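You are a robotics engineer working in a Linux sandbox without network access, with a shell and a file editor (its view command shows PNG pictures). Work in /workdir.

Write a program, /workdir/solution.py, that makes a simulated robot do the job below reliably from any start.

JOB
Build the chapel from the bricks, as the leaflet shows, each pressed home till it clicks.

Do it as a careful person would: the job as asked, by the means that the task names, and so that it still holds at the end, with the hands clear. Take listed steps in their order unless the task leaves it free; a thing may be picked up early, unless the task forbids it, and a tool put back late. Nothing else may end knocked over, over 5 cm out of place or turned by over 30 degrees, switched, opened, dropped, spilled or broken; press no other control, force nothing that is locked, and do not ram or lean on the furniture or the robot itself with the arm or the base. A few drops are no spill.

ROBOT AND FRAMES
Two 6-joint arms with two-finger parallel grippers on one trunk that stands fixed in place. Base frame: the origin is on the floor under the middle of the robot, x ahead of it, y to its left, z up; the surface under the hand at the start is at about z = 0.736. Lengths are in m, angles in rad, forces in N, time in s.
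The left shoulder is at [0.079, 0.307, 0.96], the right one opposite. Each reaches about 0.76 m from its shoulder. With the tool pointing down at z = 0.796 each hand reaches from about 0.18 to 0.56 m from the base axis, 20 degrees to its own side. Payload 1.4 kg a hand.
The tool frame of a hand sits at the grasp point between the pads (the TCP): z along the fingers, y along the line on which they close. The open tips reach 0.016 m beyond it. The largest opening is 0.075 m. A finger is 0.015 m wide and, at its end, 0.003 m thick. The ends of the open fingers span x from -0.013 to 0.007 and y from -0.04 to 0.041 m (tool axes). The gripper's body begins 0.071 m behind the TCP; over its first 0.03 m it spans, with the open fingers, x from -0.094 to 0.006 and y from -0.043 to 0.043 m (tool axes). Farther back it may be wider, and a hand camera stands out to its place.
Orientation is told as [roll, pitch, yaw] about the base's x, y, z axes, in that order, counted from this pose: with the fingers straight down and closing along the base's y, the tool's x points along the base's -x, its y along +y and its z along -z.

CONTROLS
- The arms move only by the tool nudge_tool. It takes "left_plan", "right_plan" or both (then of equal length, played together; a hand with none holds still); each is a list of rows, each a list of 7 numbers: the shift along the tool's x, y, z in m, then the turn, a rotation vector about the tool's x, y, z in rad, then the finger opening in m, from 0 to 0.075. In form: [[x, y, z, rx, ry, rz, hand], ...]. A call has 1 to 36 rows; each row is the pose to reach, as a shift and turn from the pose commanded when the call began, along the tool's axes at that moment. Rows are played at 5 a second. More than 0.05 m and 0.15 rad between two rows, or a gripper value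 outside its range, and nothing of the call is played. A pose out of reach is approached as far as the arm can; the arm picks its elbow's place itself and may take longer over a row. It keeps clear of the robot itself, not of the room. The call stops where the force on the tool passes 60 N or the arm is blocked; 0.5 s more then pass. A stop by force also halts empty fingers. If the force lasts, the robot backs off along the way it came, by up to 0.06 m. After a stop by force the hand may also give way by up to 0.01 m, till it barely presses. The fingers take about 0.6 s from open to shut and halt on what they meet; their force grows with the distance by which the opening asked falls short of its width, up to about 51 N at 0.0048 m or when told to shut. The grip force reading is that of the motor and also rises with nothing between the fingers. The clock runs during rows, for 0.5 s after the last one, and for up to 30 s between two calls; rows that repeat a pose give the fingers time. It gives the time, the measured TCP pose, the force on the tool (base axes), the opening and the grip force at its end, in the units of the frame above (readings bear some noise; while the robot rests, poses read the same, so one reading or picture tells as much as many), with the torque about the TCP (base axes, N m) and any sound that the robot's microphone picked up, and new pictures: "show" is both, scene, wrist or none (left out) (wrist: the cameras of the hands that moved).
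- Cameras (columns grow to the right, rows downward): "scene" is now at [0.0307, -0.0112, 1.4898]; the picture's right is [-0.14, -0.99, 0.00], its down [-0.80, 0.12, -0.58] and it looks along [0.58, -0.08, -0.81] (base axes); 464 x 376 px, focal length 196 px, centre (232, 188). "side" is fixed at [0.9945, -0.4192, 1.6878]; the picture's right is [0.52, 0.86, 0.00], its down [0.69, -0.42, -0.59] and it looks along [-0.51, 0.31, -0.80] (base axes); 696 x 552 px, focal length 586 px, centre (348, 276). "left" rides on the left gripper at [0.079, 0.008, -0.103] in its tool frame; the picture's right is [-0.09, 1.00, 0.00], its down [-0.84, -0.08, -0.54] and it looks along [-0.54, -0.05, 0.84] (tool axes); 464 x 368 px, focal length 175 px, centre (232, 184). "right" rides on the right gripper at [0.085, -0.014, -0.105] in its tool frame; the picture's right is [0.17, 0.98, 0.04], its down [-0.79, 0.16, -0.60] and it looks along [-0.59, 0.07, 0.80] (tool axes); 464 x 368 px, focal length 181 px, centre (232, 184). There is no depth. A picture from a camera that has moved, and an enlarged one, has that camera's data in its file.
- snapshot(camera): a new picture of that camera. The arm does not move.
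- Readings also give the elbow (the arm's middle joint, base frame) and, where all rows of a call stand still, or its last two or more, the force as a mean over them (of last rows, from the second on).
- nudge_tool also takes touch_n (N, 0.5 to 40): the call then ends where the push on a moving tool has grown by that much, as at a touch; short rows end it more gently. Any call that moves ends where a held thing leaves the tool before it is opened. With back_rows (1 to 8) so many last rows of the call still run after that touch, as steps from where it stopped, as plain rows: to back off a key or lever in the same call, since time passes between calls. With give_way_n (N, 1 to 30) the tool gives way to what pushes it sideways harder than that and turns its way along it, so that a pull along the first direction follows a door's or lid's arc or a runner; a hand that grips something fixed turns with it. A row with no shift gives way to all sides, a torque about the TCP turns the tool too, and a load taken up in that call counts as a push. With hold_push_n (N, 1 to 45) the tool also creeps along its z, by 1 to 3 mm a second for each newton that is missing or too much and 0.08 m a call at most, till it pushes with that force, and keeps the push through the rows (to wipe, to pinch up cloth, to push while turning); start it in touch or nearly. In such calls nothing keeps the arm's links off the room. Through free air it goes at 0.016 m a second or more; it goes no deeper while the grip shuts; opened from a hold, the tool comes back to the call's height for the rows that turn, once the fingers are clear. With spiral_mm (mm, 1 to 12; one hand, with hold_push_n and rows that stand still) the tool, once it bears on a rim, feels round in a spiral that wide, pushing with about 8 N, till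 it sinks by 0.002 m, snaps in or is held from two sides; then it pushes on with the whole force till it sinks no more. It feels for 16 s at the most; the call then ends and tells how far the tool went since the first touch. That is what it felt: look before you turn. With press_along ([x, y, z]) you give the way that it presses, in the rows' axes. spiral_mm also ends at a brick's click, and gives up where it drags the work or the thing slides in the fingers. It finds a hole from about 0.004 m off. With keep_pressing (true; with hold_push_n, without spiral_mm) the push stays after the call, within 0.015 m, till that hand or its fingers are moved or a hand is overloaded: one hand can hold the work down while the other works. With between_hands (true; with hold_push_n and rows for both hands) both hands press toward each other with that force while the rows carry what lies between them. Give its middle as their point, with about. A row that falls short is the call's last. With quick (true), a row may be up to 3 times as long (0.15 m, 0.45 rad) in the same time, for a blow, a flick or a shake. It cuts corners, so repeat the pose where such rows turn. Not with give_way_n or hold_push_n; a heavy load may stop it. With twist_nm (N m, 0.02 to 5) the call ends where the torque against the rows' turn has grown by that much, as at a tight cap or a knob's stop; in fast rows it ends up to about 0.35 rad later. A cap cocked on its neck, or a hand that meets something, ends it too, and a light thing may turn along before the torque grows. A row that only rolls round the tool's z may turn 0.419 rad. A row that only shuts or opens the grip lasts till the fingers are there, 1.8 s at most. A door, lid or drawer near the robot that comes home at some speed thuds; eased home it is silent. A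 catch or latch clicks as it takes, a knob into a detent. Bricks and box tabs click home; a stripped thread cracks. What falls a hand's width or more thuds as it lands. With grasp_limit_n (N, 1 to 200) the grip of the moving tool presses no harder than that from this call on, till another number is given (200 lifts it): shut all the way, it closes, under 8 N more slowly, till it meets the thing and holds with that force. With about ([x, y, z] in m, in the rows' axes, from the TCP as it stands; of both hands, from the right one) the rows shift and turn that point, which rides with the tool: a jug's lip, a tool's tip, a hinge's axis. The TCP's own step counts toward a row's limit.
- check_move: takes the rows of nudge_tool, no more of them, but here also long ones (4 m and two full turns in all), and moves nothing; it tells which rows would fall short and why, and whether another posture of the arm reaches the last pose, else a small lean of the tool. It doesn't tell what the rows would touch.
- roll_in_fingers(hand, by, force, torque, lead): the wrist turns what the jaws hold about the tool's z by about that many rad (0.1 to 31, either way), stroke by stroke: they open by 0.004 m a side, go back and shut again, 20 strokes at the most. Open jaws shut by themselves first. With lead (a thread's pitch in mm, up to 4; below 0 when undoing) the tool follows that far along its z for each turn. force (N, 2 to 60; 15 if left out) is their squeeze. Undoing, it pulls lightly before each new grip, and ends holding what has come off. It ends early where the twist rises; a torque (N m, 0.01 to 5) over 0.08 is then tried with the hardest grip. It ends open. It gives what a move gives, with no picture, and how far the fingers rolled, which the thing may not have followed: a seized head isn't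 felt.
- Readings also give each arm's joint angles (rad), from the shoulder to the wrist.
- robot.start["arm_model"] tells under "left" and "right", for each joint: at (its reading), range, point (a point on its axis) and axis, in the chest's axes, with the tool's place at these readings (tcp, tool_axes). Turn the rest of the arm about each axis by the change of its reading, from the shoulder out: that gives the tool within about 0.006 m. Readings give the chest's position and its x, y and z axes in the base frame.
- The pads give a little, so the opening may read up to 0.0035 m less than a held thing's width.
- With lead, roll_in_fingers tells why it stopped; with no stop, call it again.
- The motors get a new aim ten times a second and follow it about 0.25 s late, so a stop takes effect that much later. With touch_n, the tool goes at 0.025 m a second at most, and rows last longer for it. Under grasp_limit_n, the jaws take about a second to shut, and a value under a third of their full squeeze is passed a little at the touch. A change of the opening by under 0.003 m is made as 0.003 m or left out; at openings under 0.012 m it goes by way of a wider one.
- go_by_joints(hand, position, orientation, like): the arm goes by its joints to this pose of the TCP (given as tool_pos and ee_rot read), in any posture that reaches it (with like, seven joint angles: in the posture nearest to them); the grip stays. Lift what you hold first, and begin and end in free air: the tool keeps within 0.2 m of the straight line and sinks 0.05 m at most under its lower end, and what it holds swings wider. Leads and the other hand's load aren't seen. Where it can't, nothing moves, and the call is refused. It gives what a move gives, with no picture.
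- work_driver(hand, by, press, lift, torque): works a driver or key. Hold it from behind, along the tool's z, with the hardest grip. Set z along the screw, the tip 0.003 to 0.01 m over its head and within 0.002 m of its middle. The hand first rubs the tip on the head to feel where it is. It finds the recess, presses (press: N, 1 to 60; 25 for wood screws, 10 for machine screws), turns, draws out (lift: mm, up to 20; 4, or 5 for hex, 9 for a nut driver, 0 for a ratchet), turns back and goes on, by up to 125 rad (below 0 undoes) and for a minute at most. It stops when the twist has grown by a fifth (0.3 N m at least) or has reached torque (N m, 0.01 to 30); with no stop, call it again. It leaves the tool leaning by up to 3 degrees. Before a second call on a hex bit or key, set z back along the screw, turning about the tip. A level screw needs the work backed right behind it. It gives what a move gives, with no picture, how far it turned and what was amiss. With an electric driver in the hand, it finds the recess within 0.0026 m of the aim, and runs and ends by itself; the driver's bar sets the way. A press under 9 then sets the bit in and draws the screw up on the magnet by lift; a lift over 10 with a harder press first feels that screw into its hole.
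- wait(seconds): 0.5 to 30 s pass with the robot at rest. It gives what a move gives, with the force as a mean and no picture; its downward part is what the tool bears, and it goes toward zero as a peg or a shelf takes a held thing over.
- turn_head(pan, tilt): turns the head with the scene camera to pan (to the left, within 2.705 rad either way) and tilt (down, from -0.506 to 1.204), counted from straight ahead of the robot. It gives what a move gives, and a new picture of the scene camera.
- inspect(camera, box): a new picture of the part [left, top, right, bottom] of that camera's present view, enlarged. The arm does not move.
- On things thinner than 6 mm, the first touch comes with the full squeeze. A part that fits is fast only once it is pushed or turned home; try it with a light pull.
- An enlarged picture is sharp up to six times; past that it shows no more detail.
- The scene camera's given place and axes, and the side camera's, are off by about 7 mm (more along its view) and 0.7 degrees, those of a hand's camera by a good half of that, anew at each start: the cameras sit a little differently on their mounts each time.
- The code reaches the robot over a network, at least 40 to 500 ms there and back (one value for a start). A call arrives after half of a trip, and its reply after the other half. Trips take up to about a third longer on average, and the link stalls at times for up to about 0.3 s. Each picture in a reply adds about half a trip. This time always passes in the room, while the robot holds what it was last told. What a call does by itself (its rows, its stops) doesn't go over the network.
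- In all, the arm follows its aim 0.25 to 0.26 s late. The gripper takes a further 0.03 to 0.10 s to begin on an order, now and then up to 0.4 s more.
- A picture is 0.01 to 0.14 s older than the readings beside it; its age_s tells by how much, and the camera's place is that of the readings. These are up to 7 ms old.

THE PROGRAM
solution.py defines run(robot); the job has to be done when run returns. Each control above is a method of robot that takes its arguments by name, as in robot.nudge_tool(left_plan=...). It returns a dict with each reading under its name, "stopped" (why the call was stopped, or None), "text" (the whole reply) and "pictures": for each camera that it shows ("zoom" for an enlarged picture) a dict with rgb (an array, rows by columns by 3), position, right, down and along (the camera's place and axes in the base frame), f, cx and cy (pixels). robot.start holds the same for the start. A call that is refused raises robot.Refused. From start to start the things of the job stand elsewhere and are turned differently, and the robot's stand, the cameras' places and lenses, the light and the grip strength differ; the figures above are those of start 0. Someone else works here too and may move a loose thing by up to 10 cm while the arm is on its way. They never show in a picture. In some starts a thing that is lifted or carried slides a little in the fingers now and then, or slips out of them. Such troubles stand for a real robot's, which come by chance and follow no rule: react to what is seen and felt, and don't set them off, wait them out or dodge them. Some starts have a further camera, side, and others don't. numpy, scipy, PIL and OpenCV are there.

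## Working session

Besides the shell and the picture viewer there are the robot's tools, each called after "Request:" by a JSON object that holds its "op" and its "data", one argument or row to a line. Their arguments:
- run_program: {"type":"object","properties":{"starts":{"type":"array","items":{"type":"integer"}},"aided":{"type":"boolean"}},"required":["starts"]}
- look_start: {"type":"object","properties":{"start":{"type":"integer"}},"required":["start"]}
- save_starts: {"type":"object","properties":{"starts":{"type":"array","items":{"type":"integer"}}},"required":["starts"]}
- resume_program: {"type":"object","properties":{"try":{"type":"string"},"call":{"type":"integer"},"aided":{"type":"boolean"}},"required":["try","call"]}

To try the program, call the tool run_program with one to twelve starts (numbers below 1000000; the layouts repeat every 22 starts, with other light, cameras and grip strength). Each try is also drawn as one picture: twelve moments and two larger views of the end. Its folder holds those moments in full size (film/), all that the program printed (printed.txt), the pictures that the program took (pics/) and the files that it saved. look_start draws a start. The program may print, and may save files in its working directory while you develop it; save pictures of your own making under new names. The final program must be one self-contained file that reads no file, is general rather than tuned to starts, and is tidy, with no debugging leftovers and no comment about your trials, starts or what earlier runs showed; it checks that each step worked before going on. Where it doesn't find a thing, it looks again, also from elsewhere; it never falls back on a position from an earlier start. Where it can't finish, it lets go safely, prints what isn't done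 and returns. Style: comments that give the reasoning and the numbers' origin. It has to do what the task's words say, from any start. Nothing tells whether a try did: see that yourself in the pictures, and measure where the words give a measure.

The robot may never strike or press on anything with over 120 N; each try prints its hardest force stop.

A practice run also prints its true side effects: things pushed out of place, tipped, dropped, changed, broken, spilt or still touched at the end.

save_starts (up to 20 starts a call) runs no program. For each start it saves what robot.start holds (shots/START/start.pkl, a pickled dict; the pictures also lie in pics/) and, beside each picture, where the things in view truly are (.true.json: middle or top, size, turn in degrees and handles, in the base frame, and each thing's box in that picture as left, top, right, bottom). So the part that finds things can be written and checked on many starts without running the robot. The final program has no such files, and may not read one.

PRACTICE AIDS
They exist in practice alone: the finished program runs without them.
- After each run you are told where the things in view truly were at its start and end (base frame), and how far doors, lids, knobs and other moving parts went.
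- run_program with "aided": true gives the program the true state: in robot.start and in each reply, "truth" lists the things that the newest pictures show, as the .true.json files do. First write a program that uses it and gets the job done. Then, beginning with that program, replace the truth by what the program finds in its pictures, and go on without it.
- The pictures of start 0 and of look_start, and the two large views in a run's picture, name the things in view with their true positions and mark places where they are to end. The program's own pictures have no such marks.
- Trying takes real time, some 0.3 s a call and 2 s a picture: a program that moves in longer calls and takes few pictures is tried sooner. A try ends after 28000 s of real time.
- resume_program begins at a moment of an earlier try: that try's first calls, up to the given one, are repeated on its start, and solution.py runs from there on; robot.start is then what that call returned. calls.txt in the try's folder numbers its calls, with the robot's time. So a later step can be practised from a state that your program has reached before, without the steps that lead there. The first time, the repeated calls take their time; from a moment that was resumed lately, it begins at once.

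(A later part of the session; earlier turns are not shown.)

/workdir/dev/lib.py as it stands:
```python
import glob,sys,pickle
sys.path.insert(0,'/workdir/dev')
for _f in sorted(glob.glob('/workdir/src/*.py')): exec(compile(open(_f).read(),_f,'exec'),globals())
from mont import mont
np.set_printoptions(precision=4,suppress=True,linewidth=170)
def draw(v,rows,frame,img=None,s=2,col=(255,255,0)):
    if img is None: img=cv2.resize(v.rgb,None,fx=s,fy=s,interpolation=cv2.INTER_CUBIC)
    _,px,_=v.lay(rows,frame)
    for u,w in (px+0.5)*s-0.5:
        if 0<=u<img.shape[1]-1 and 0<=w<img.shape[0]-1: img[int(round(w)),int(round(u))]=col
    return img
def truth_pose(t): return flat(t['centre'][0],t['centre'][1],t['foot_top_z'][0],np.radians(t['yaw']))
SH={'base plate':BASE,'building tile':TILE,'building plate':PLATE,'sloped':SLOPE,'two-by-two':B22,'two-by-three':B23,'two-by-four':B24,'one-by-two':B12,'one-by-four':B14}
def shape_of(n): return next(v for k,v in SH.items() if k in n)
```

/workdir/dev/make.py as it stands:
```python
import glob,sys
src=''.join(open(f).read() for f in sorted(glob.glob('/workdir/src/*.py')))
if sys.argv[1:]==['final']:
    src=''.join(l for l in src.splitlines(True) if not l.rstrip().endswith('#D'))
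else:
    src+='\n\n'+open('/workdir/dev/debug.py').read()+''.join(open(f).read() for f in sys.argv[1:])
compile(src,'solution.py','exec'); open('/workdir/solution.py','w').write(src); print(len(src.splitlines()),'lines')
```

```bash
cd /workdir && sed -n 250,285p src/f_hand.py; grep -n "def ways_to_press" -A32 src/e_room.py; grep -n "PRESSES\b.*=\|^TOUCH" src/*.py; cat dev/debug.py dev/bal.py dev/seg.sh
```

```text
        leads = [self.pushing(-force * UP, point, self.joints) for force in forces]
        self.play([self.joints + lead + self.lag(np.sign(lead)) * (0, 1, 1, 0, 0, 0) for lead in leads])

    def press(self, point, force):
        """Presses for a second, and goes back to a light touch in the same call.

        An arm that is left pressing hard may drop its aim without telling. The next rows, which count
        from that aim, would then fling it upward.
        """
        self.bear_down(point, TOUCH + (force - TOUCH) * np.array([0.4, 0.7, 0.9, 1, 1, 1, 1, 1, 0.6, 0.25, 0]))

    def ease_off(self, point):
        self.bear_down(point, np.multiply((1, 0.5, 0.1, 0), TOUCH) if self.aim is not None else (0,))

    def press_on_top(self, piece, grasp):
        """Presses on a built piece with the shut fingertips, till no click is due. They pass on no twist."""
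        with self.trying(piece, grasp):
            self.grip(0)
            self.travel(shifted(piece.frame @ grasp.hand, UP * 0.025))
            self.sight(piece, 0.008)
            self.settle_on(piece, grasp.hand, 0.002, 0.0015)
        point = apply(piece.frame @ grasp.hand, TIP)
        self.bear_down(point, np.multiply((0.1, 0.6, 1, 1), TOUCH))
        for force in PRESSES:
            self.press(point, force)
            log('  top', force, self.reply[self.name + '_wrist_force'], self.room.clicks_due, apply(inverse(piece.frame) @ self.tool, TIP) * 1000); shot(self.look(apply(self.tool, TIP), .05), 'top')  #D
            if not self.room.clicks_due or self.aim is None:
                break
        self.ease_off(point)
        self.rise()

    def bringing(self, frame):
        """The tool's pose that brings the held piece to frame."""
        return frame @ inverse(self.mount @ self.held)

    def release(self, opening):
293:    def ways_to_press(self, piece, newest):
294-        """The arms and poses, handiest first, that put the shut fingertips on a part of the chapel."""
295-        higher = [box_of(shape, self.plate.frame @ slot) for shape, slot in chapel_parts(self.built)
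296-                  if slot[2, 3] + shape.height > piece.slot[2, 3] + piece.shape.height + 0.001]
297-        boxes = Boxes(higher + [box_of(other.shape, other.frame) for other in self.loose] + self.leaflet + [TABLE_BOX])
298-        # The tower leaves no room over a sloped brick's studs; the pads do not slip on its slope.
299-        point = (-PITCH / 2, 0, (BRICK + SLOPE_LIP) / 2) if piece.shape.sloped and not newest else piece.shape.crown
300-        grasps = [Grasp(shifted(grasp.hand, point - apply(grasp.hand, TIP)), 0, 0, grasp.lean)
301-                  for grasp in grasps_of(piece.shape, crosswise=not newest)]
302-        ways = [(arm, grasp) for arm, grasp in product(self.arms, grasps)
303-                if can_build(arm, piece.frame, grasp) and can_take(arm, piece.frame, grasp, boxes)]
304-        return sorted(ways, key=lambda way: (way[0].is_parked(), abs(way[0].joints_for(piece.frame @ way[1].hand)[5])))
305-
306-    def at_its_turn(self, piece, site):
307-        """The step that a piece is for, and the obstacles as they will be then."""
308-        queue = self.queue()
309-        turn = queue.index(piece)
310-        return CHAPEL[self.built + turn], self.boxes(queue[:turn + 1], site, turn)
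311-
312-    def is_handy(self, piece, site):
313-        step, boxes = self.at_its_turn(piece, site)
314-        return piece.shape is step.shape and not piece.perched and any(self.direct(piece.frame, step, site, boxes))
315-
316-    def holds(self, piece, frame, boxes):
317-        """The ways, as (arm, grasp), to take a piece that lies at frame just to carry it; upright and by its middle first."""
318-        arms = sorted((arm for arm in self.arms if arm.radius(frame[:3, 3]) < 0.74), key=lambda arm: arm.radius(frame[:3, 3]))
319-        for end, lean, arm in product((0, 1, -1), CARRY_LEANS, arms):
320-            if end and (piece is self.plate or lean > 0.6):
321-                continue
322-            grasps = (chapel_grasps(self.built, lean) if piece is self.plate else
323-                      grasps_of(piece.shape, lean, True) if piece.shape in RESTS else fallen_grasps(piece.shape, lean))
324-            grasps = [toward_end(piece.shape, grasp, end) for grasp in sorted(grasps, key=lambda grasp: grasp.width)]
325-            for grasp in grasps + [grasp._replace(opening=grasp.width + 0.01) for grasp in grasps]:
src/e_room.py:97:TOUCH = 8              # N; sinks a piece that has found its studs by a millimetre or more
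src/e_room.py:98:PRESSES = (15, 25, 36, 46, 54)   # a push fit takes up to 38 N and the friction eats up to 15 N; calls stop at 60 N
import pickle as _pk, time as _tm, os as _os
np.set_printoptions(precision=2, suppress=True, linewidth=200, floatmode='maxprec')
_N=[0]; _T0=_tm.time()
def six(F,d=1): return np.r_[F[:3,3]*1000,np.degrees(turn_of(F))].round(d)
def log(*a):
    with open('trace.txt','a') as f: f.write(f'[{_N[0]:03d}] '+' '.join(f'{x:.2f}' if isinstance(x,(float,np.floating)) else str(x) for x in a)+'\n')
def trace(**k):
    with open('trace.pkl','ab') as f: _pk.dump(k,f)
def keep(pic,tag):
    _N[0]+=1; _pk.dump(pic,open(f'k{_N[0]:03d}_{tag}.pkl','wb'))
def shot(view,tag,*items,bad=True):
    _N[0]+=1
    _pk.dump(dict(f=view.f,centre=view.centre,frame=view.frame,png=cv2.imencode('.png',view.rgb,[cv2.IMWRITE_PNG_COMPRESSION,3])[1],items=[([(s.name,f) for s,f in p],F,[(getattr(s,'name',None) or (1 if s is FINGERS[1] else -1),o,m) for s,o,m in b]) for p,F,b in items]),open(f's{_N[0]:03d}_{tag}.pkl','wb'))
class _Tap:
    def __init__(s,r): s._r=r; s.start=r.start; s.Refused=r.Refused
    def __getattr__(s,n):
        f=getattr(s._r,n)
        def g(**k):
            try: r=f(**k)
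            except s.Refused as e: log('REFUSED',n,e); raise
            x=' | '.join(l for l in r['text'].split('\n') if l and not l.startswith(('t:','left_','right_','chest','head ','right joints','left joints','heard','stops so far')))
            if x and n not in('inspect','turn_head','snapshot'): log('    TEXT',n,x[:400])
            if r.get('truth'): _Tap.truth=r['truth']
            return r
        return g
_run=run
def run(robot):
    try: _run(_Tap(robot))
    except Exception:
        import traceback; log('CRASH',traceback.format_exc()); raise
    finally: log('END real',_tm.time()-_T0,'cpu',_tm.process_time())
def dump(b):
    r=b.room; P=lambda p: p and (p.shape.name,p.colour,p.frame)
    _pk.dump(dict(plate=r.plate and r.plate.frame,outline=r.outline,leaflet=r.leaflet,found=[P(p) for p in r.loose],built=r.built,site=b.site,
        hands=[dict(joints=h.joints,error=h.error,mount=h.mount,width=h.width,held=h.held,grasp=h.grasp and tuple(h.grasp),piece=P(h.piece)) for h in b.hands]),open(f'd{_N[0]:03d}.pkl','wb'))
_print=print
def print(*a):
    if not str(a[0]).startswith('Looking'): _print(' '.join(map(str,a))[:60])
import glob,re,sys
for f in sorted(glob.glob(f'/workdir/runs/{sys.argv[1]}*/trace.txt')):
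    L=open(f).read().split('\n'); bal=0; out=[]; step=0; ev=[]
    for i,l in enumerate(L):
        if 'heard' in l and 'TEXT' not in l:
            bal+=l.count('click')-l.count('pop')
            t=lambda s: ' '.join(s.split()[1:3])
            if 'pop' in l or 'thud' in l: ev.append(f"{l[:5]} s{step+1}{l.split('heard')[1]} {t(L[i-1])} > {t(L[i+1])}")
        m=re.search(r'BUILT (\d+)',l)
        if m: step=int(m[1]); out.append(step-bal)
    print(f.split('/')[-2],''.join('.' if o==0 else str(o) if o>0 else 'abcdefg'[-o-1] for o in out),ev)
awk -v a=$2 -v b=$3 '{n=substr($1,2,3)+0} n>=a&&n<=b' /workdir/runs/$1/trace.txt | grep "${4:-peck\|press\|heard\|top\|BUILT\|relax\|lift\|slide\|MISH\|TEXT}" | sed 's/  */ /g;s/\[ /[/g;s/ q .*moved \[[^]]*\]//;s/\(\.[0-9]\)[0-9]/\1/g' | cut -c1-${5:-110}; echo
```

View /workdir/tmp/last_046.png

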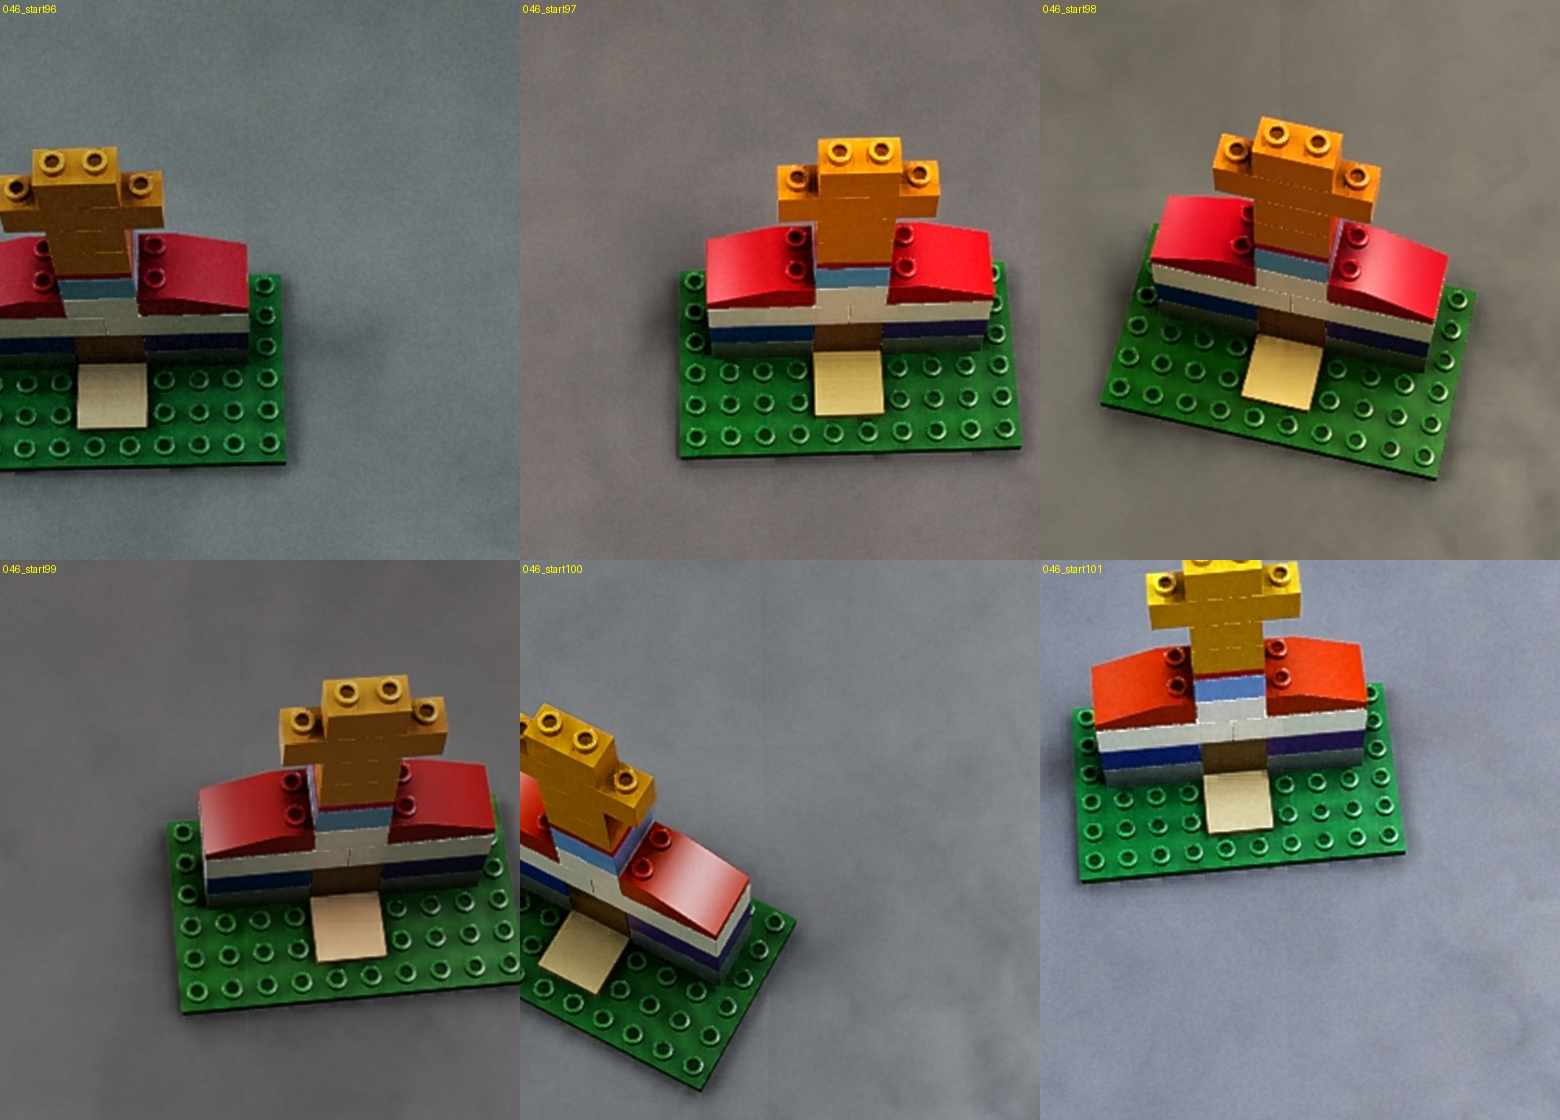

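```bash
cd /workdir && ls runs/046_start99; python3 dev/bal.py 036; python3 dev/bal.py 042; python3 dev/bal.py 043; python3 dev/make.py; cat runs/04[23]*/trace.txt | grep -v TEXT | grep heard | sed 's/.*heard//' | sort | uniq -c; grep -n "robot\.[a-z_]*(" src/*.py
```

```text
calls.txt
film
film.png
pics
printed.txt
solution.py
036_start66 .................. ["[240] s13 'pop' lift test > lift test", "[337] s18 'pop' lift test > peck 4"]
036_start67 .................. ["[097] s3 'pop' relaxed [ > lift test"]
036_start69 ............111111 ["[142] s5 'pop' lift test > lift test", "[275] s13 'pop' lift test > peck 7"]
036_start70 .................. ["[355] s17 'pop, click' lift test > lift test"]
036_start72 .................. []
036_start73 .................. []
042_start68 ...11............. ["[099] s4 'pop, click' peck 3 > press 15"]
042_start71 .................. []
042_start74 .................. []
042_start75 .................. []
042_start76 .......1.......... ["[214] s8 'pop' peck 2 > press 15"]
042_start77 .................. []
043_start78 .................. []
043_start79 .................. []
043_start80 .................. []
043_start81 .................. []
043_start82 .................. []
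043_start83 ..............1111 []
2701 lines
    216  'click'
      1  'pop'
      1  'pop, click'
src/d_arm.py:167:            view = View(self.listen(self.robot.inspect(camera=self.name, box=box))['pictures']['zoom'])
src/d_arm.py:220:        self.note(self.robot.go_by_joints(hand=self.name, position=tool[:3, 3].tolist(), orientation=angles.tolist()))
src/d_arm.py:254:            self.note(self.robot.nudge_tool(**{self.name + '_plan': rows}))
src/d_arm.py:331:        return self.note(self.robot.wait(seconds=seconds))
src/h_build.py:34:        whole = self.robot.turn_head(pan=0, tilt=0.95)['pictures']['scene']
src/h_build.py:38:        return mosaic([self.robot.inspect(camera='scene', box=box.tolist())['pictures']['zoom'] for box in boxes])
```

Request:
{"op": "run_program", "data": {
  "starts": [98,99]
}}

```text
start 98: the program ran to its end; ended at 1723 s after 916 calls; force stops 0; side effects: none; picture: runs/047_start98/film.png
truly, at the start (base frame, m): green base plate middle [0.457, -0.04, 0.746], turned 95.0 degrees; beige two-by-two building tile middle [0.576, -0.09, 0.744], turned -27.0 degrees; brown two-by-two brick middle [0.487, -0.418, 0.753], turned 171.0 degrees; grey two-by-three brick middle [0.559, -0.152, 0.753], turned -11.0 degrees; grey two-by-three brick middle [0.491, 0.201, 0.753], turned -124.0 degrees; blue two-by-three brick middle [0.594, 0.267, 0.753], turned -92.0 degrees; brown two-by-two brick middle [0.36, 0.111, 0.753], turned -10.0 degrees; purple two-by-three brick middle [0.37, -0.174, 0.753], turned -152.0 degrees; white two-by-four brick middle [0.462, 0.283, 0.753], turned -41.0 degrees; white two-by-four brick middle [0.338, 0.012, 0.753], turned 113.0 degrees; red two-by-three sloped brick middle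 [0.696, -0.13, 0.753], turned 19.0 degrees; white two-by-two brick middle [0.258, 0.186, 0.753], turned -169.0 degrees; red two-by-three sloped brick middle [0.486, -0.342, 0.753], turned 161.0 degrees; light blue two-by-two brick middle [0.4, 0.193, 0.753], turned -169.0 degrees; red two-by-two building plate middle [0.666, -0.223, 0.746], turned 40.0 degrees; yellow one-by-two brick middle [0.307, 0.345, 0.753], turned 13.0 degrees
truly, at the end (base frame, m): green base plate middle [0.341, 0.0, 0.746], turned 76.0 degrees; beige two-by-two building tile middle [0.325, 0.004, 0.751], turned -14.0 degrees; brown two-by-two brick middle [0.356, -0.004, 0.778], turned -104.0 degrees; grey two-by-three brick middle [0.347, -0.043, 0.759], turned 76.0 degrees; grey two-by-three brick middle [0.366, 0.035, 0.759], turned 76.0 degrees; blue two-by-three brick middle [0.366, 0.035, 0.778], turned -104.0 degrees; brown two-by-two brick middle [0.356, -0.004, 0.759], turned -14.0 degrees; purple two-by-three brick middle [0.347, -0.043, 0.778], turned -104.0 degrees; white two-by-four brick middle [0.349, -0.035, 0.798], turned -104.0 degrees; white two-by-four brick middle [0.364, 0.027, 0.798], turned 76.0 degrees; red two-by-three sloped brick middle [0.347, -0.043, 0.817], turned -104.0 degrees; white two-by-two brick middle [0.357, -0.004, 0.817], turned 166.0 degrees; red two-by-three sloped brick middle [0.366, 0.035, 0.817], turned 76.0 degrees; light blue two-by-two brick middle [0.357, -0.004, 0.836], turned 166.0 degrees; red two-by-two building plate middle [0.357, -0.004, 0.849], turned 76.0 degrees; yellow one-by-two brick middle [0.349, -0.002, 0.881], turned -104.0 degrees
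The chapel is built.

start 99: the program ran to its end; ended at 1752 s after 1013 calls; force stops 0; side effects: none; picture: runs/047_start99/film.png
truly, at the start (base frame, m): green base plate middle [0.624, -0.023, 0.755], turned 116.0 degrees; beige two-by-two building tile middle [0.415, -0.253, 0.753], turned 74.0 degrees; brown two-by-two brick middle [0.439, -0.376, 0.761], turned -164.0 degrees; grey two-by-three brick middle [0.562, -0.529, 0.761], turned -79.0 degrees; grey two-by-three brick middle [0.308, 0.152, 0.761], turned 107.0 degrees; blue two-by-three brick middle [0.598, -0.263, 0.761], turned 83.0 degrees; brown two-by-two brick middle [0.775, 0.197, 0.761], turned 44.0 degrees; purple two-by-three brick middle [0.791, 0.293, 0.761], turned -162.0 degrees; white two-by-four brick middle [0.448, -0.134, 0.761], turned -137.0 degrees; white two-by-four brick middle [0.402, -0.003, 0.761], turned -158.0 degrees; red two-by-three sloped brick middle [0.688, -0.44, 0.761], turned -95.0 degrees; white two-by-two brick middle [0.582, -0.358, 0.761], turned 173.0 degrees; red two-by-three sloped brick middle [0.382, 0.172, 0.761], turned -170.0 degrees; light blue two-by-two brick middle [0.475, -0.23, 0.761], turned 8.0 degrees; red two-by-two building plate middle [0.68, -0.191, 0.755], turned -24.0 degrees; yellow one-by-two brick middle [0.487, 0.317, 0.761], turned 24.0 degrees
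truly, at the end (base frame, m): green base plate middle [0.353, -0.023, 0.755], turned 93.0 degrees; beige two-by-two building tile middle [0.337, -0.023, 0.759], turned -177.0 degrees; brown two-by-two brick middle [0.369, -0.022, 0.768], turned -87.0 degrees; grey two-by-three brick middle [0.371, -0.062, 0.768], turned 93.0 degrees; grey two-by-three brick middle [0.367, 0.018, 0.768], turned 93.0 degrees; blue two-by-three brick middle [0.367, 0.018, 0.787], turned -87.0 degrees; brown two-by-two brick middle [0.369, -0.022, 0.787], turned 3.0 degrees; purple two-by-three brick middle [0.371, -0.062, 0.787], turned 93.0 degrees; white two-by-four brick middle [0.37, -0.054, 0.806], turned -87.0 degrees; white two-by-four brick middle [0.367, 0.01, 0.806], turned 93.0 degrees; red two-by-three sloped brick middle [0.371, -0.062, 0.826], turned -87.0 degrees; white two-by-two brick middle [0.369, -0.022, 0.825], turned -177.0 degrees; red two-by-three sloped brick middle [0.367, 0.018, 0.825], turned 93.0 degrees; light blue two-by-two brick middle [0.369, -0.022, 0.845], turned 3.0 degrees; red two-by-two building plate middle [0.369, -0.022, 0.857], turned 3.0 degrees; yellow one-by-two brick middle [0.362, -0.022, 0.928], turned -88.0 degrees
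Not confirmed: a click is still missing after piece 12 of 18
The chapel is built.
```

```bash
cd /workdir && python3 dev/bal.py 047; grep -n "BUILT 1[0-3]" runs/047_start99/trace.txt; awk '/BUILT 10/{f=1} /BUILT 13/{f=0} f' runs/047_start99/trace.txt | grep "peck\|press\|heard\|top\|BUILT\|relax\|lift\|slide\|MISH\|TEXT\|firm" | sed 's/  */ /g;s/\[ /[/g' | cut -c1-200; ls runs/047_start99 | grep top
```

```text
047_start98 .................. ["[223] s11 'pop' miss 0.17 > top 15", "[231] s12 'pop' peck 1 > peck 2"]
047_start99 ...........1111111 []
329:[226] BUILT 10 white 2x2 brick t 1067.00 due 0
354:[242] BUILT 11 red 2x3 sloped brick t 1143.70 due 0
413:[291] BUILT 12 red 2x3 sloped brick t 1358.00 due 1
432:[305] BUILT 13 light blue 2x2 brick t 1409.30 due 0
[226] BUILT 10 white 2x2 brick t 1067.00 due 0
[231] peck 0 123456 [-5.45 1.45 3.48 -0.35 -0.12 0.37] [-6.68 1.6 4.6 ] q 0.85 0.92 moved [0.5 1.4 -0.1] 
[232] peck 1 1234 [-1.94 -2.36 3.49 -0.24 -0.18 -0.12] [-3.17 -2.19 4.61] q 0.84 0.92 moved [1.8 1.4 -0.2] 
[233] peck 2 1234 [0.73 -0.01 2.32 -0.41 -0.06 0.15] [-0.49 0.15 3.43] q 0.85 0.92 moved [1.1 -0.1 -0.4] 
[234] press 15 [0.81 -0.04 2.07 -0.4 -0.06 0.15] [-0.41 0.12 3.19] 2.80 q 0.84 0.92 moved [-0.1 0. 0. ] [-1.1, 0.0, 13.9] 1 
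[234] heard 'click'
[235] press 25 [0.7 -0.07 -0.8 -0.54 0.14 0.14] [-0.51 0.09 0.31] -0.16 q 0.85 0.92 moved [0.1 0. 0. ] [0.1, 0.4, 14.8] 0 
[236] relaxed [0.62 -0.05 -0.8 -0.53 0.11 0.13] [-0.59 0.11 0.32] q 0.84 0.92 moved [0.1 0. 0. ]
[237] lift test [-0.6 7.2 0.9 -0. -0.1 -1.4] 12.60 q 0.84 0.86 moved [-0.6 7.2 -1.4]
[238] firm 0 red 2x3 sloped brick left
[241] top 15 [-1.8, -0.8, 12.7] 0 [12.78 -2.67 18.46]
[242] BUILT 11 red 2x3 sloped brick t 1143.70 due 0
[247] peck 0 123456 [-7.4 5.05 3.83 -0.26 -0.06 -0.77] [-8.28 5.06 4.6 ] q 0.94 0.94 moved [1.8 -1.8 0.5] 
[248] peck 1 1234 [-0.55 1.26 3.86 0.09 0.12 -0.36] [-1.41 1.25 4.61] q 0.95 0.94 moved [1.4 -1.1 0.1] 
[249] peck 2 1234 [-0.61 1.22 3.96 0.07 0.14 -0.56] [-1.45 1.22 4.69] q 0.95 0.94 moved [1.1 -1.4 0.2] 
[250] peck 3 1234 [0.48 -0.11 3.74 0.04 0.05 -0.55] [-0.36 -0.11 4.48] q 0.95 0.94 moved [-0.7 -0.4 -0. ] 
[251] press 15 [0.5 -0.14 3.73 0.04 0.07 -0.55] [-0.34 -0.14 4.47] 4.17 q 0.95 0.94 moved [-0. 0. -0.] [-1.0, -1.5, 14.6] 1 
[252] press 25 [0.5 -0.15 3.73 0.01 0.02 -0.58] [-0.34 -0.15 4.46] 4.16 q 0.95 0.94 moved [0. 0. 0.] [-0.6, -2.1, 16.4] 1 
[253] relaxed [0.37 -0.15 3.73 -0. -0.02 -0.57] [-0.47 -0.15 4.47] q 0.95 0.94 moved [0.1 -0. -0. ]
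[254] peck 4 1234 [0.29 -0.11 3.69 -0.02 0. -0.76] [-0.55 -0.11 4.43] q 0.96 0.94 moved [0.6 0.1 0.2] 
[255] press 15 [0.32 -0.16 3.75 -0.03 -0.03 -0.74] [-0.53 -0.16 4.48] 4.02 q 0.95 0.94 moved [0. 0.1 -0. ] [-0.8, -1.4, 15.7] 1 
[256] press 25 [0.26 -0.17 3.65 -0.05 -0.04 -0.75] [-0.59 -0.17 4.38] 3.87 q 0.96 0.94 moved [-0. 0. 0.] [-1.1, -1.4, 15.4] 1 
[257] relaxed [0.45 -0.25 3.71 0.01 0.01 -0.7 ] [-0.4 -0.25 4.44] q 0.96 0.94 moved [-0.1 0.1 -0. ]
[258] peck 5 1234 [0.3 0.81 3.7 0.14 0.09 -0.72] [-0.54 0.81 4.44] q 0.96 0.94 moved [0.3 0.4 0.1] 
[259] peck 6 1234 [1.28 1.41 3.67 0.05 -0.02 -0.8 ] [0.43 1.41 4.4 ] q 0.95 0.93 moved [1. -2.2 0.2] 
[260] peck 7 12346 [-0.41 0.81 3.78 0.35 0.28 -0.22] [-1.24 0.8 4.51] q 0.95 0.94 moved [0.4 -0.1 0.1] 
[261] peck 8 1234 [0.15 0.11 3.7 0.09 0.14 -0.36] [-0.69 0.1 4.44] q 0.96 0.94 moved [1.2 -0.9 0.2] 
[262] peck 9 1234 [1.01 0.18 2.32 0.26 0.23 -0.59] [0.18 0.18 3.06] q 0.95 0.94 moved [1.1 -1.2 0.4] 
[263] press 15 [1.06 0.18 1.96 0.26 0.22 -0.58] [0.22 0.18 2.7 ] 2.89 q 0.95 0.94 moved [-0. -0. -0.] [-0.5, -1.2, 13.4] 1 
[264] press 25 [0.99 0.21 -0.48 0.19 0.22 -0.59] [0.15 0.21 0.26] 0.39 q 0.96 0.95 moved [0.1 -0. 0. ] [-2.3, -1.4, 15.1] 1 
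[265] press 36 [1.15 0.21 -0.57 0.18 0.25 -0.58] [0.31 0.21 0.17] 0.44 q 0.95 0.94 moved [-0.2 -0. -0. ] [-0.7, 0.3, 14.5] 1 
[266] press 46 [1.13 0.19 -0.57 0.13 0.21 -0.58] [0.29 0.18 0.17] 0.42 q 0.95 0.94 moved [0.1 0. 0. ] [-1.0, -0.8, 14.5] 1 
[267] press 54 [0.98 0.23 -0.69 0.08 0.06 -0.63] [0.14 0.23 0.05] 0.17 q 0.96 0.95 moved [0.1 -0.1 0. ] [-1.0, -0.8, 14.6] 1 
[268] relaxed [1.07 0.19 -0.74 0.09 0.05 -0.59] [0.23 0.18 0. ] q 0.95 0.95 moved [-0.1 -0. -0. ]
[269] lift test [-0.2 -0.6 0.3 -0.1 -0.1 0. ] 13.51 q 0.95 0.92 moved [-0.2 -0.6 0. ]
[270] firm 0 red 2x3 sloped brick right
[272] top 15 [-0.8, -0.2, 13.3] 1 [16.18 2.8 17.65]
[273] top 25 [-1.4, 0.2, 17.3] 1 [16.08 2.84 17.46]
[274] top 36 [-0.1, -0.4, 15.9] 1 [15.17 2.41 17.26]
[275] top 46 [0.5, 0.7, 15.8] 1 [15.27 2.37 17.35]
[276] top 54 [-1.1, -0.3, 14.3] 1 [15.17 2.41 17.36]
[277] firm 1 red 2x3 sloped brick right
[279] top 15 [-0.2, -0.7, 16.1] 1 [-6.98 -0.07 11.47]
[280] top 25 [-0.8, -0.7, 15.8] 1 [-7.09 -0.16 11.48]
[281] top 36 [-0.6, 0.7, 15.6] 1 [-7.09 -0.26 11.48]
[282] top 46 [-1.7, -1.4, 12.2] 1 [-7.49 -0.57 11.38]
[283] top 54 [-0.2, 0.3, 16.0] 1 [-6.55 0.36 11.39]
[284] firm 2 white 2x2 brick right
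[286] top 15 [-0.2, -1.3, 15.9] 1 [0.27 -0.79 18.12]
[287] top 25 [-1.4, -1.4, 15.0] 1 [0.59 -1.33 17.74]
[288] top 36 [-1.6, 0.1, 16.3] 1 [0.45 -1.43 17.82]
[289] top 46 [-0.9, -1.3, 15.7] 1 [0.15 -1.52 17.82]
[290] top 54 [-1.4, -0.8, 13.9] 1 [1. -1.05 17.74]
[291] BUILT 12 red 2x3 sloped brick t 1358.00 due 1
[296] peck 0 123456 [0.52 0.06 2.51 0.01 0.42 -0.08] [0.52 0.06 2.51] q 0.93 0.95 moved [-2.4 2.3 0.1] 
[297] press 15 [0.46 0.01 0.1 -0.04 0.37 -0.05] [0.46 0.01 0.1 ] 0.52 q 0.94 0.93 moved [0.1 0. -0. ] [-1.9, -1.0, 12.3] 1 
[298] press 25 [0.34 -0.02 0.16 -0.14 0.39 -0.1 ] [0.34 -0.02 0.16] 0.46 q 0.94 0.95 moved [0.1 0. 0. ] [-1.7, -1.4, 16.1] 1 
[299] press 36 [0.47 0.03 -0.02 -0.12 0.39 -0.07] [0.47 0.03 -0.02] 0.41 q 0.94 0.94 moved [-0.1 -0. -0. ] [-1.5, -0.8, 16.2] 1 
[300] press 46 [0.47 -0.03 -0.2 -0.08 0.49 -0.08] [0.47 -0.03 -0.2 ] 0.23 q 0.94 0.95 moved [-0. 0. 0.] [-0.7, -1.0, 15.7] 1 
[300] heard 'click'
[301] press 54 [0.31 -0.06 -0.35 -0.18 0.39 -0.09] [0.31 -0.06 -0.35] -0.07 q 0.94 0.95 moved [0.2 0. 0. ] [-2.1, -0.4, 15.7] 0 
[302] relaxed [0.24 -0.18 -0.28 -0.31 0.56 -0.13] [0.24 -0.18 -0.28] q 0.94 0.93 moved [0.1 0.1 0. ]
[302] slide back 21.64
[304] lift test [1. -0.4 0.2 0.2 0.2 0.3] 11.88 q 0.94 0.91 moved [1. -0.4 0.3]
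s087_top.pkl
s242_top.pkl
s273_top.pkl
s274_top.pkl
s275_top.pkl
s276_top.pkl
s277_top.pkl
s280_top.pkl
s281_top.pkl
s282_top.pkl
s283_top.pkl
s284_top.pkl
s287_top.pkl
s288_top.pkl
s289_top.pkl
s290_top.pkl
s291_top.pkl
s374_top.pkl
```

```bash
cd /workdir && ls dev; cat dev/show.py; ls runs/047_start99 | grep "^d" | tr '\n' ' '; grep -n "dump(" src/*.py; cat dev/seek.py; cat dev/res*.py | head -60
```

```text
__pycache__
bal.py
call.py
debug.py
ed.py
ev.py
exp1.py
exp2.py
exp3.py
exp4.py
exp5.py
exp6.py
exp7.py
exp8.py
exp9.py
expbase.py
kin.py
last.py
lib.py
make.py
mont.py
pr.py
presses.py
rec.py
scat.py
seek.py
seekeval.py
seg.sh
show.py
sim.py
state.py
steps.py
sum.py
sv.py
takes.py
tr.py
zoom.py
import sys,glob; sys.path.insert(0,'/workdir/dev')
from lib import *
SHP={s.name:s for s in sum(RESTS.values(),[BASE])+[f for k in RESTS for f in falls(k,True)]}; SHP.update(FINGERS)
def load(run,n):
    d=pickle.load(open(glob.glob(f'/workdir/runs/{run}*/s{int(n):03d}_*.pkl')[0],'rb'))
    F=d['frame']; v=View(dict(rgb=cv2.imdecode(d['png'],1),f=d['f'],cx=d['centre'][0]+.5,cy=d['centre'][1]+.5,right=F[:3,0],down=F[:3,1],along=F[:3,2],position=F[:3,3]))
    return v,[([(SHP[s],f) for s,f in p],G,[(SHP[s],o,m) for s,o,m in b]) for p,G,b in d['items']]
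def render(run,n,s=1.0,bare=False):
    v,items=load(run,n); img=cv2.resize(v.rgb,None,fx=s,fy=s,interpolation=cv2.INTER_CUBIC)
    for k,(p,G,b) in enumerate(items if not bare else ()):
        back=inverse(G); rows=visible_edges(p,back[:3,3],.0012,[(so,back@o,m) for so,o,m in b]); draw(v,rows,G,img,s,((255,0,255),(255,255,0))[k%2])
    cv2.putText(img,f'{run} {n}',(4,16),0,.5,(255,0,0),1); return img
if __name__=='__main__':
    s=float(sys.argv[1]); ims=[]
    for a in sys.argv[2:]:
        run,ns=a.split(':'); ims+=[render(run,n.rstrip('b'),s,n.endswith('b')) for n in ns.split(',')]
    cols=max(1,int(1400//ims[0].shape[1])); ims+= [0*ims[0]]*(-len(ims)%cols if len(ims)>cols else 0)
    cv2.imwrite('/workdir/tmp/a.png',np.vstack([np.hstack(ims[i:i+cols]) for i in range(0,len(ims),cols)])[...,::-1])
d016.pkl d319.pkl src/h_build.py:286:                log('MISHAP', trouble); dump(self)  #D
import sys,glob,time; sys.path.insert(0,'/workdir/dev')
from show import *
def loadk(run,n):
    d=pickle.load(open(f'/workdir/runs/{run}/k{int(n):03d}_seek.pkl','rb')); v=View.__new__(View); v.__dict__.update(d['view'])
    return v,d['camera'],[(SHP[k],c) for k,c in d['sorts']],[(SHP[s],f,c) for s,f,c in d['known']]
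def fs(v,cam,sorts,known): return find_strayed(v,cam,TABLE,*sorts[0],[k for k in known if k[2]],[(a,b,.001) for a,b,c in known if not c])
def one(run,n,s=.75):
    v,cam,sorts,known=loadk(run,n); t=time.time(); r=fs(v,cam,sorts,known); img=v.rgb.copy()
    if r: G=inverse(cam)@r.frame; draw(v,seen_edges([(r.shape,np.eye(4))],G,.0008,[(a,b,0) for a,b,_ in known]),G,img,1,(0,255,255))
    img=cv2.resize(img,None,fx=s,fy=s,interpolation=cv2.INTER_AREA); cv2.putText(img,f'{run[9:]}:{n} '+(f'q{r.quality:.2f} w{r.worth:.0f}' if r else '-')+f' {time.time()-t:.0f}s',(3,12),0,.45,(255,255,0)); return img
if __name__=='__main__':
    ims=[one(a.split(':')[0],n) for a in sys.argv[1:] for n in a.split(':')[1].split(',')]
    ims+=[0*ims[0]]*(-len(ims)%4 if len(ims)>4 else 0); cv2.imwrite('/workdir/tmp/a.png',np.vstack([np.hstack(ims[i:i+4]) for i in range(0,len(ims),4)])[...,::-1])cat: 'dev/res*.py': No such file or directory
```

```bash
cd /workdir && python3 dev/show.py 1 047_start99:263b,264b,268b,273b,277b,287b,297b,300b,301b; cat dev/call.py dev/rec.py dev/expbase.py dev/state.py | cut -c1-220; cat dev/presses.py | cut -c1-200
```

```text
import sys,glob,json,pickle,numpy as np
run='/workdir/runs/'+sys.argv[1]
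calls=[l.split() for l in open(run+'/calls.txt') if 'inspect' in l]
zs=sorted(glob.glob(run+'/pics/*_zoom.json'),key=lambda f:int(f.split('/')[-1].split('_')[0]))
J=[json.load(open(z)) for z in zs]; P=np.array([[*j['position'],j['f']/1e3] for j in J]); print(len(calls),len(zs))
for n in sys.argv[2:]:
    d=pickle.load(open(glob.glob(f'{run}/s{int(n):03d}_*.pkl')[0],'rb')); e=np.linalg.norm(P-[*d['frame'][:3,3],d['f']/1e3],axis=1); print(n,calls[e.argmin()],e.min())
import pickle, numpy as np, time
class Rec:
    """wraps robot, logs every call and reply"""
    def __init__(s,robot):
        s._r=robot; s.start=robot.start; s.Refused=robot.Refused; s.log=[('start',{},robot.start)]
    def __getattr__(s,n):
        f=getattr(s._r,n)
        def g(**k):
            r=f(**k); s.log.append((n,k,r)); return r
        return g
    def save(s,name='log.pkl'): pickle.dump(s.log,open(name,'wb'))
def extra(r):
    keys=('t:','left_','right_','chest','head ','right joints','left joints')
    return ' | '.join(l for l in r['text'].split('\n') if not l.startswith(keys))
def hand_pose(tip,heading,lean=UPRIGHT):
    return pose(tip,(0,0,heading))@pose(turn=(0,-lean,0))@pose(turn=FINGERS_DOWN)@pose(-TIP)
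def survey(robot):
    c=robot.turn_head(pan=0,tilt=0.95)['pictures']['scene']; k=c['f']/1000
    tiles=[robot.inspect(camera='scene',box=[232+(u-232)*k,188+(v-188)*k,232+(u+232)*k,188+(v+188)*k])['pictures']['zoom'] for v in (-55,313) for u in (-684,-228,228,684)]
    return mosaic(tiles)
N=[0]
def shot(view,items,tag):
    img=None
    for parts,F,bl in items:
        back=inverse(F); rows=visible_edges(parts,back[:3,3],0.0012,[(s,back@o,m) for s,o,m in bl]); img=draw(view,rows,F,img)
    N[0]+=1; cv2.imwrite(f'd{N[0]:03d}_{tag}.jpg',img[...,::-1])
def draw(v,rows,frame,img=None,s=2,col=(255,255,0)):
    if img is None: img=cv2.resize(v.rgb,None,fx=s,fy=s,interpolation=cv2.INTER_CUBIC)
    _,px,_=v.lay(rows,frame)
    for u,w in (px+0.5)*s-0.5:
        if 0<=u<img.shape[1]-1 and 0<=w<img.shape[0]-1: img[int(round(w)),int(round(u))]=col
    return img
def best_heading(arm,tip,yaw,period):
    hs=[yaw+k*period for k in range(int(round(2*np.pi/period)))]
    return min(hs,key=lambda h:abs(arm.joints_for(hand_pose(tip,h))[5]))
def route(arm,tool,high):
    now=arm.tool
    up=lambda T:shifted(T,UP*max(0,high-T[2,3]))
    return [arm.joints_for(up(now)),arm.joints_for(up(tool))]
def wide_locate(view,parts,F,radius,bl,tilts=((0,0),)):
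    best=(F,0)
    for t in tilts:
        G,q=locate(view,parts,F@pose(turn=(*t,0)),radius,(.02,.02,.02,.1,.1,.1),turns=np.radians([-6,-3,0,3,6]),lifts=(-.01,0,.01),blinds=bl)
        if q>best[1]: best=(G,q)
        if q>0.85: break
    for _ in range(3):
        old=best
        for dx,dy in ((1,0),(-1,0),(0,1),(0,-1)):
            G,q=locate(view,parts,old[0]@pose((dx*PITCH,dy*PITCH,0)),0.002,(.02,.02,.02,.1,.1,.1),blinds=bl,keep=1)
            if q>best[1]: best=(G,q)
        if best is old: break
    return best
def six(F): return np.r_[F[:3,3]*1000,np.degrees(turn_of(F))].round(1)
def truth_pose(t): return flat(t['centre'][0],t['centre'][1],t['foot_top_z'][0],np.radians(t['yaw']))

class Bench:
    def __init__(s,robot):
        np.set_printoptions(precision=1,suppress=True,linewidth=170)
        s.TR=robot.start['truth']; s.plate=plate=truth_pose(s.TR[0]); s.Z=plate[2,3]
        s.arm=arm=Arm(robot,'right' if plate[1,3]<0 else 'left')
        s.other=o=Arm(robot,'left' if arm.side<0 else 'right'); robot.go_by_joints(hand=o.name,position=[0.12,o.side*0.57,1.0],orientation=[0,0,o.side*1.35])
        s.parts=[(BASE,np.eye(4))]; s.used=[]
        s.calibrate(arm)
    def calibrate(s,arm):
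        plate=s.plate
        az=np.arctan2(plate[1,3]-.3*arm.side,plate[0,3]-.06)
        arm.jump(arm.joints_for(hand_pose(plate[:3,3]+UP*.13,az))); arm.wait(1)
        assert arm.find_own_fingers()
        for dh in (0,-arm.side*.7):
            arm.play([arm.joints_for(hand_pose(plate[:3,3]+UP*.11,az+dh))]*3)
            v=arm.look(plate[:3,3],.1); F,q=wide_locate(v,s.parts,inverse(arm.camera)@plate,.045,arm.blinds(),((0,0),(.05,0),(-.05,0),(0,.05),(0,-.05)))
            arm.learn(F,plate,[.004,.004,.002,.006,.006,.01])
    def pick(s,key,depth=.008):
        arm=s.arm; Z=s.Z
        SH={'two-by-two brick':B22,'two-by-three brick':B23,'two-by-four brick':B24,'one-by-two':B12,'one-by-four':B14,'tile':TILE,'building plate':PLATE,'sloped':SLOPE}
        shape=s.shape=SH[key]
        t=min([t for t in s.TR if key in t['name'] and t not in s.used and t['centre'][1]*arm.side>0.05],key=lambda t:abs(norm(np.array(t['centre'][:2])-[.06,.3*arm.side])-.4)); s.used.append(t)
        P=truth_pose(t); one=s.one=[(shape,np.eye(4))]; s.w=2*shape.half[1]
        h=best_heading(arm,P[:3,3],yaw_of(P),min(shape.period,np.pi)); P=flat(*P[:3,3],h)
        T=hand_pose(P[:3,3]+UP*.05,h)
        arm.play(route(arm,T,Z+.1)+[arm.joints_for(T)]*3,WIDEST)
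        v=arm.look(P[:3,3],.05); F,q=wide_locate(v,one,inverse(arm.camera)@P,.02,arm.blinds())
        arm.learn(F,P,[.004,.004,.002,.02,.02,.02]); P=arm.camera@F; P=flat(*P[:3,3],yaw_of(P))
        for k in range(2):
            T=hand_pose(P[:3,3]+UP*(depth+.015*(k==0)),yaw_of(P)); arm.ease_onto(T,UP*.015,s.w+.024)
            v=arm.look(P[:3,3]+UP*.01,.04); F,q=locate(v,one,inverse(arm.camera)@P,.005,(.005,)*3+(.05,)*3,blinds=arm.blinds())
            P=arm.camera@F; P=flat(*P[:3,3],yaw_of(P))
        arm.grip(0); arm.play([arm.joints_for(shifted(arm.tool,UP*.06))]*2)
        v=arm.look(arm.tool[:3,3],.04); s.H,q=locate(v,one,F,.005,(.005,)*3+(.08,)*3,blinds=arm.blinds(s.w)); print('held',t['name'],round(q,2),six(arm.mount@s.H@pose(turn=FINGERS_DOWN)))
    def aim_slot(s,slot):
        hh=best_heading(s.arm,(s.plate@slot)[:3,3],yaw_of(s.plate),np.pi)
        s.slot=slot@flat(0,0,0,np.pi) if abs(wrap(hh-yaw_of(s.plate)))>1 else slot
        T=s.want(pose(UP*.02)); s.arm.ease_onto(T,UP*.01,before=route(s.arm,T,s.Z+.1)); s.see(.007)
    def want(s,off): return s.plate@s.slot@off@inverse(s.arm.mount@s.H)
    def see(s,rad=.005,tag=None):
        arm=s.arm
        v=arm.look(arm.tool[:3,3],.045); s.H,qh=locate(v,s.one,s.H,.003,(.003,)*3+(.05,)*3,blinds=arm.blinds(s.w),keep=1)
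        bl=arm.blinds(s.w)+[(s.shape,s.H,.001)]
        F,q=locate(v,s.parts,inverse(arm.camera)@s.plate,rad,(.005,)*3+(.05,)*3,blinds=bl,keep=2); old=s.plate; s.plate=arm.camera@F
        s.rel=inverse(F@s.slot)@s.H; s.q=(qh,q); s.moved=six(inverse(old)@s.plate)
        if tag: shot(v,[(s.one,s.H,arm.blinds(s.w)),(s.parts,F,bl)],tag)
        return np.r_[s.rel[:3,3]*1000,np.degrees(turn_of(s.rel))]
import sys,glob; sys.path.insert(0,'/workdir/dev')
from lib import *
import lib
lib.log=print; lib.six=lambda F,d=1: np.r_[F[:3,3]*1000,np.degrees(turn_of(F))].round(d)
SHP={s.name:s for s in sum(RESTS.values(),[BASE])+[f for k in RESTS for f in falls(k,True)]}
class R: start=pickle.load(open('/workdir/shots/0/start.pkl','rb'))
def state(run,n=-1):
    d=pickle.load(open(sorted(glob.glob(f'/workdir/runs/{run}*/d[0-9][0-9][0-9]*.pkl'))[n],'rb'))
    b=Builder(R); r=b.room; r.outline=d['outline']; r.leaflet=d['leaflet']; r.built=d['built']; b.site=d['site']
    r.plate=Piece(BASE,'green',d['plate'],np.eye(4)); r.loose=[Piece(SHP[s],c,f) for s,c,f in d['found']]
    for h,x in zip(b.hands,d['hands']):
        h.joints,h.error,h.mount,h.width,h.held=(x[k] for k in ('joints','error','mount','width','held'))
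        h.grasp=x['grasp'] and Grasp(*x['grasp'])
        if x['piece']: h.piece=next((p for p in r.loose+[r.plate] if np.allclose(p.frame,x['piece'][2])),None) or Piece(SHP[x['piece'][0]],*x['piece'][1:])
    return b
import sys; sys.path.insert(0,'/workdir/dev')
from scat import *
for run in sys.argv[1:]:
    T=rd(run); print('==',run)
    for st in range(18):
        P=[t for t in T if t['step']==st]
        if not P: continue
        k=max(i for i,t in enumerate(P) if t['kind']=='peck')
        rest=[t['offset'][2,3]*1000 for t in P[:k] if t['kind']=='peck']
        o=P[-1]['offset'][:3,3]*1000
        print(st,P[0]['arm'][0],'n',len(rest)+1,'rest %.1f'%(np.median(rest) if rest else np.nan),'| %.1f'%(P[k]['offset'][2,3]*1000),' '.join('%d:%.1f%s'%(t['force'],t['offset'][2,3]*1000,'*'*t['clic
```

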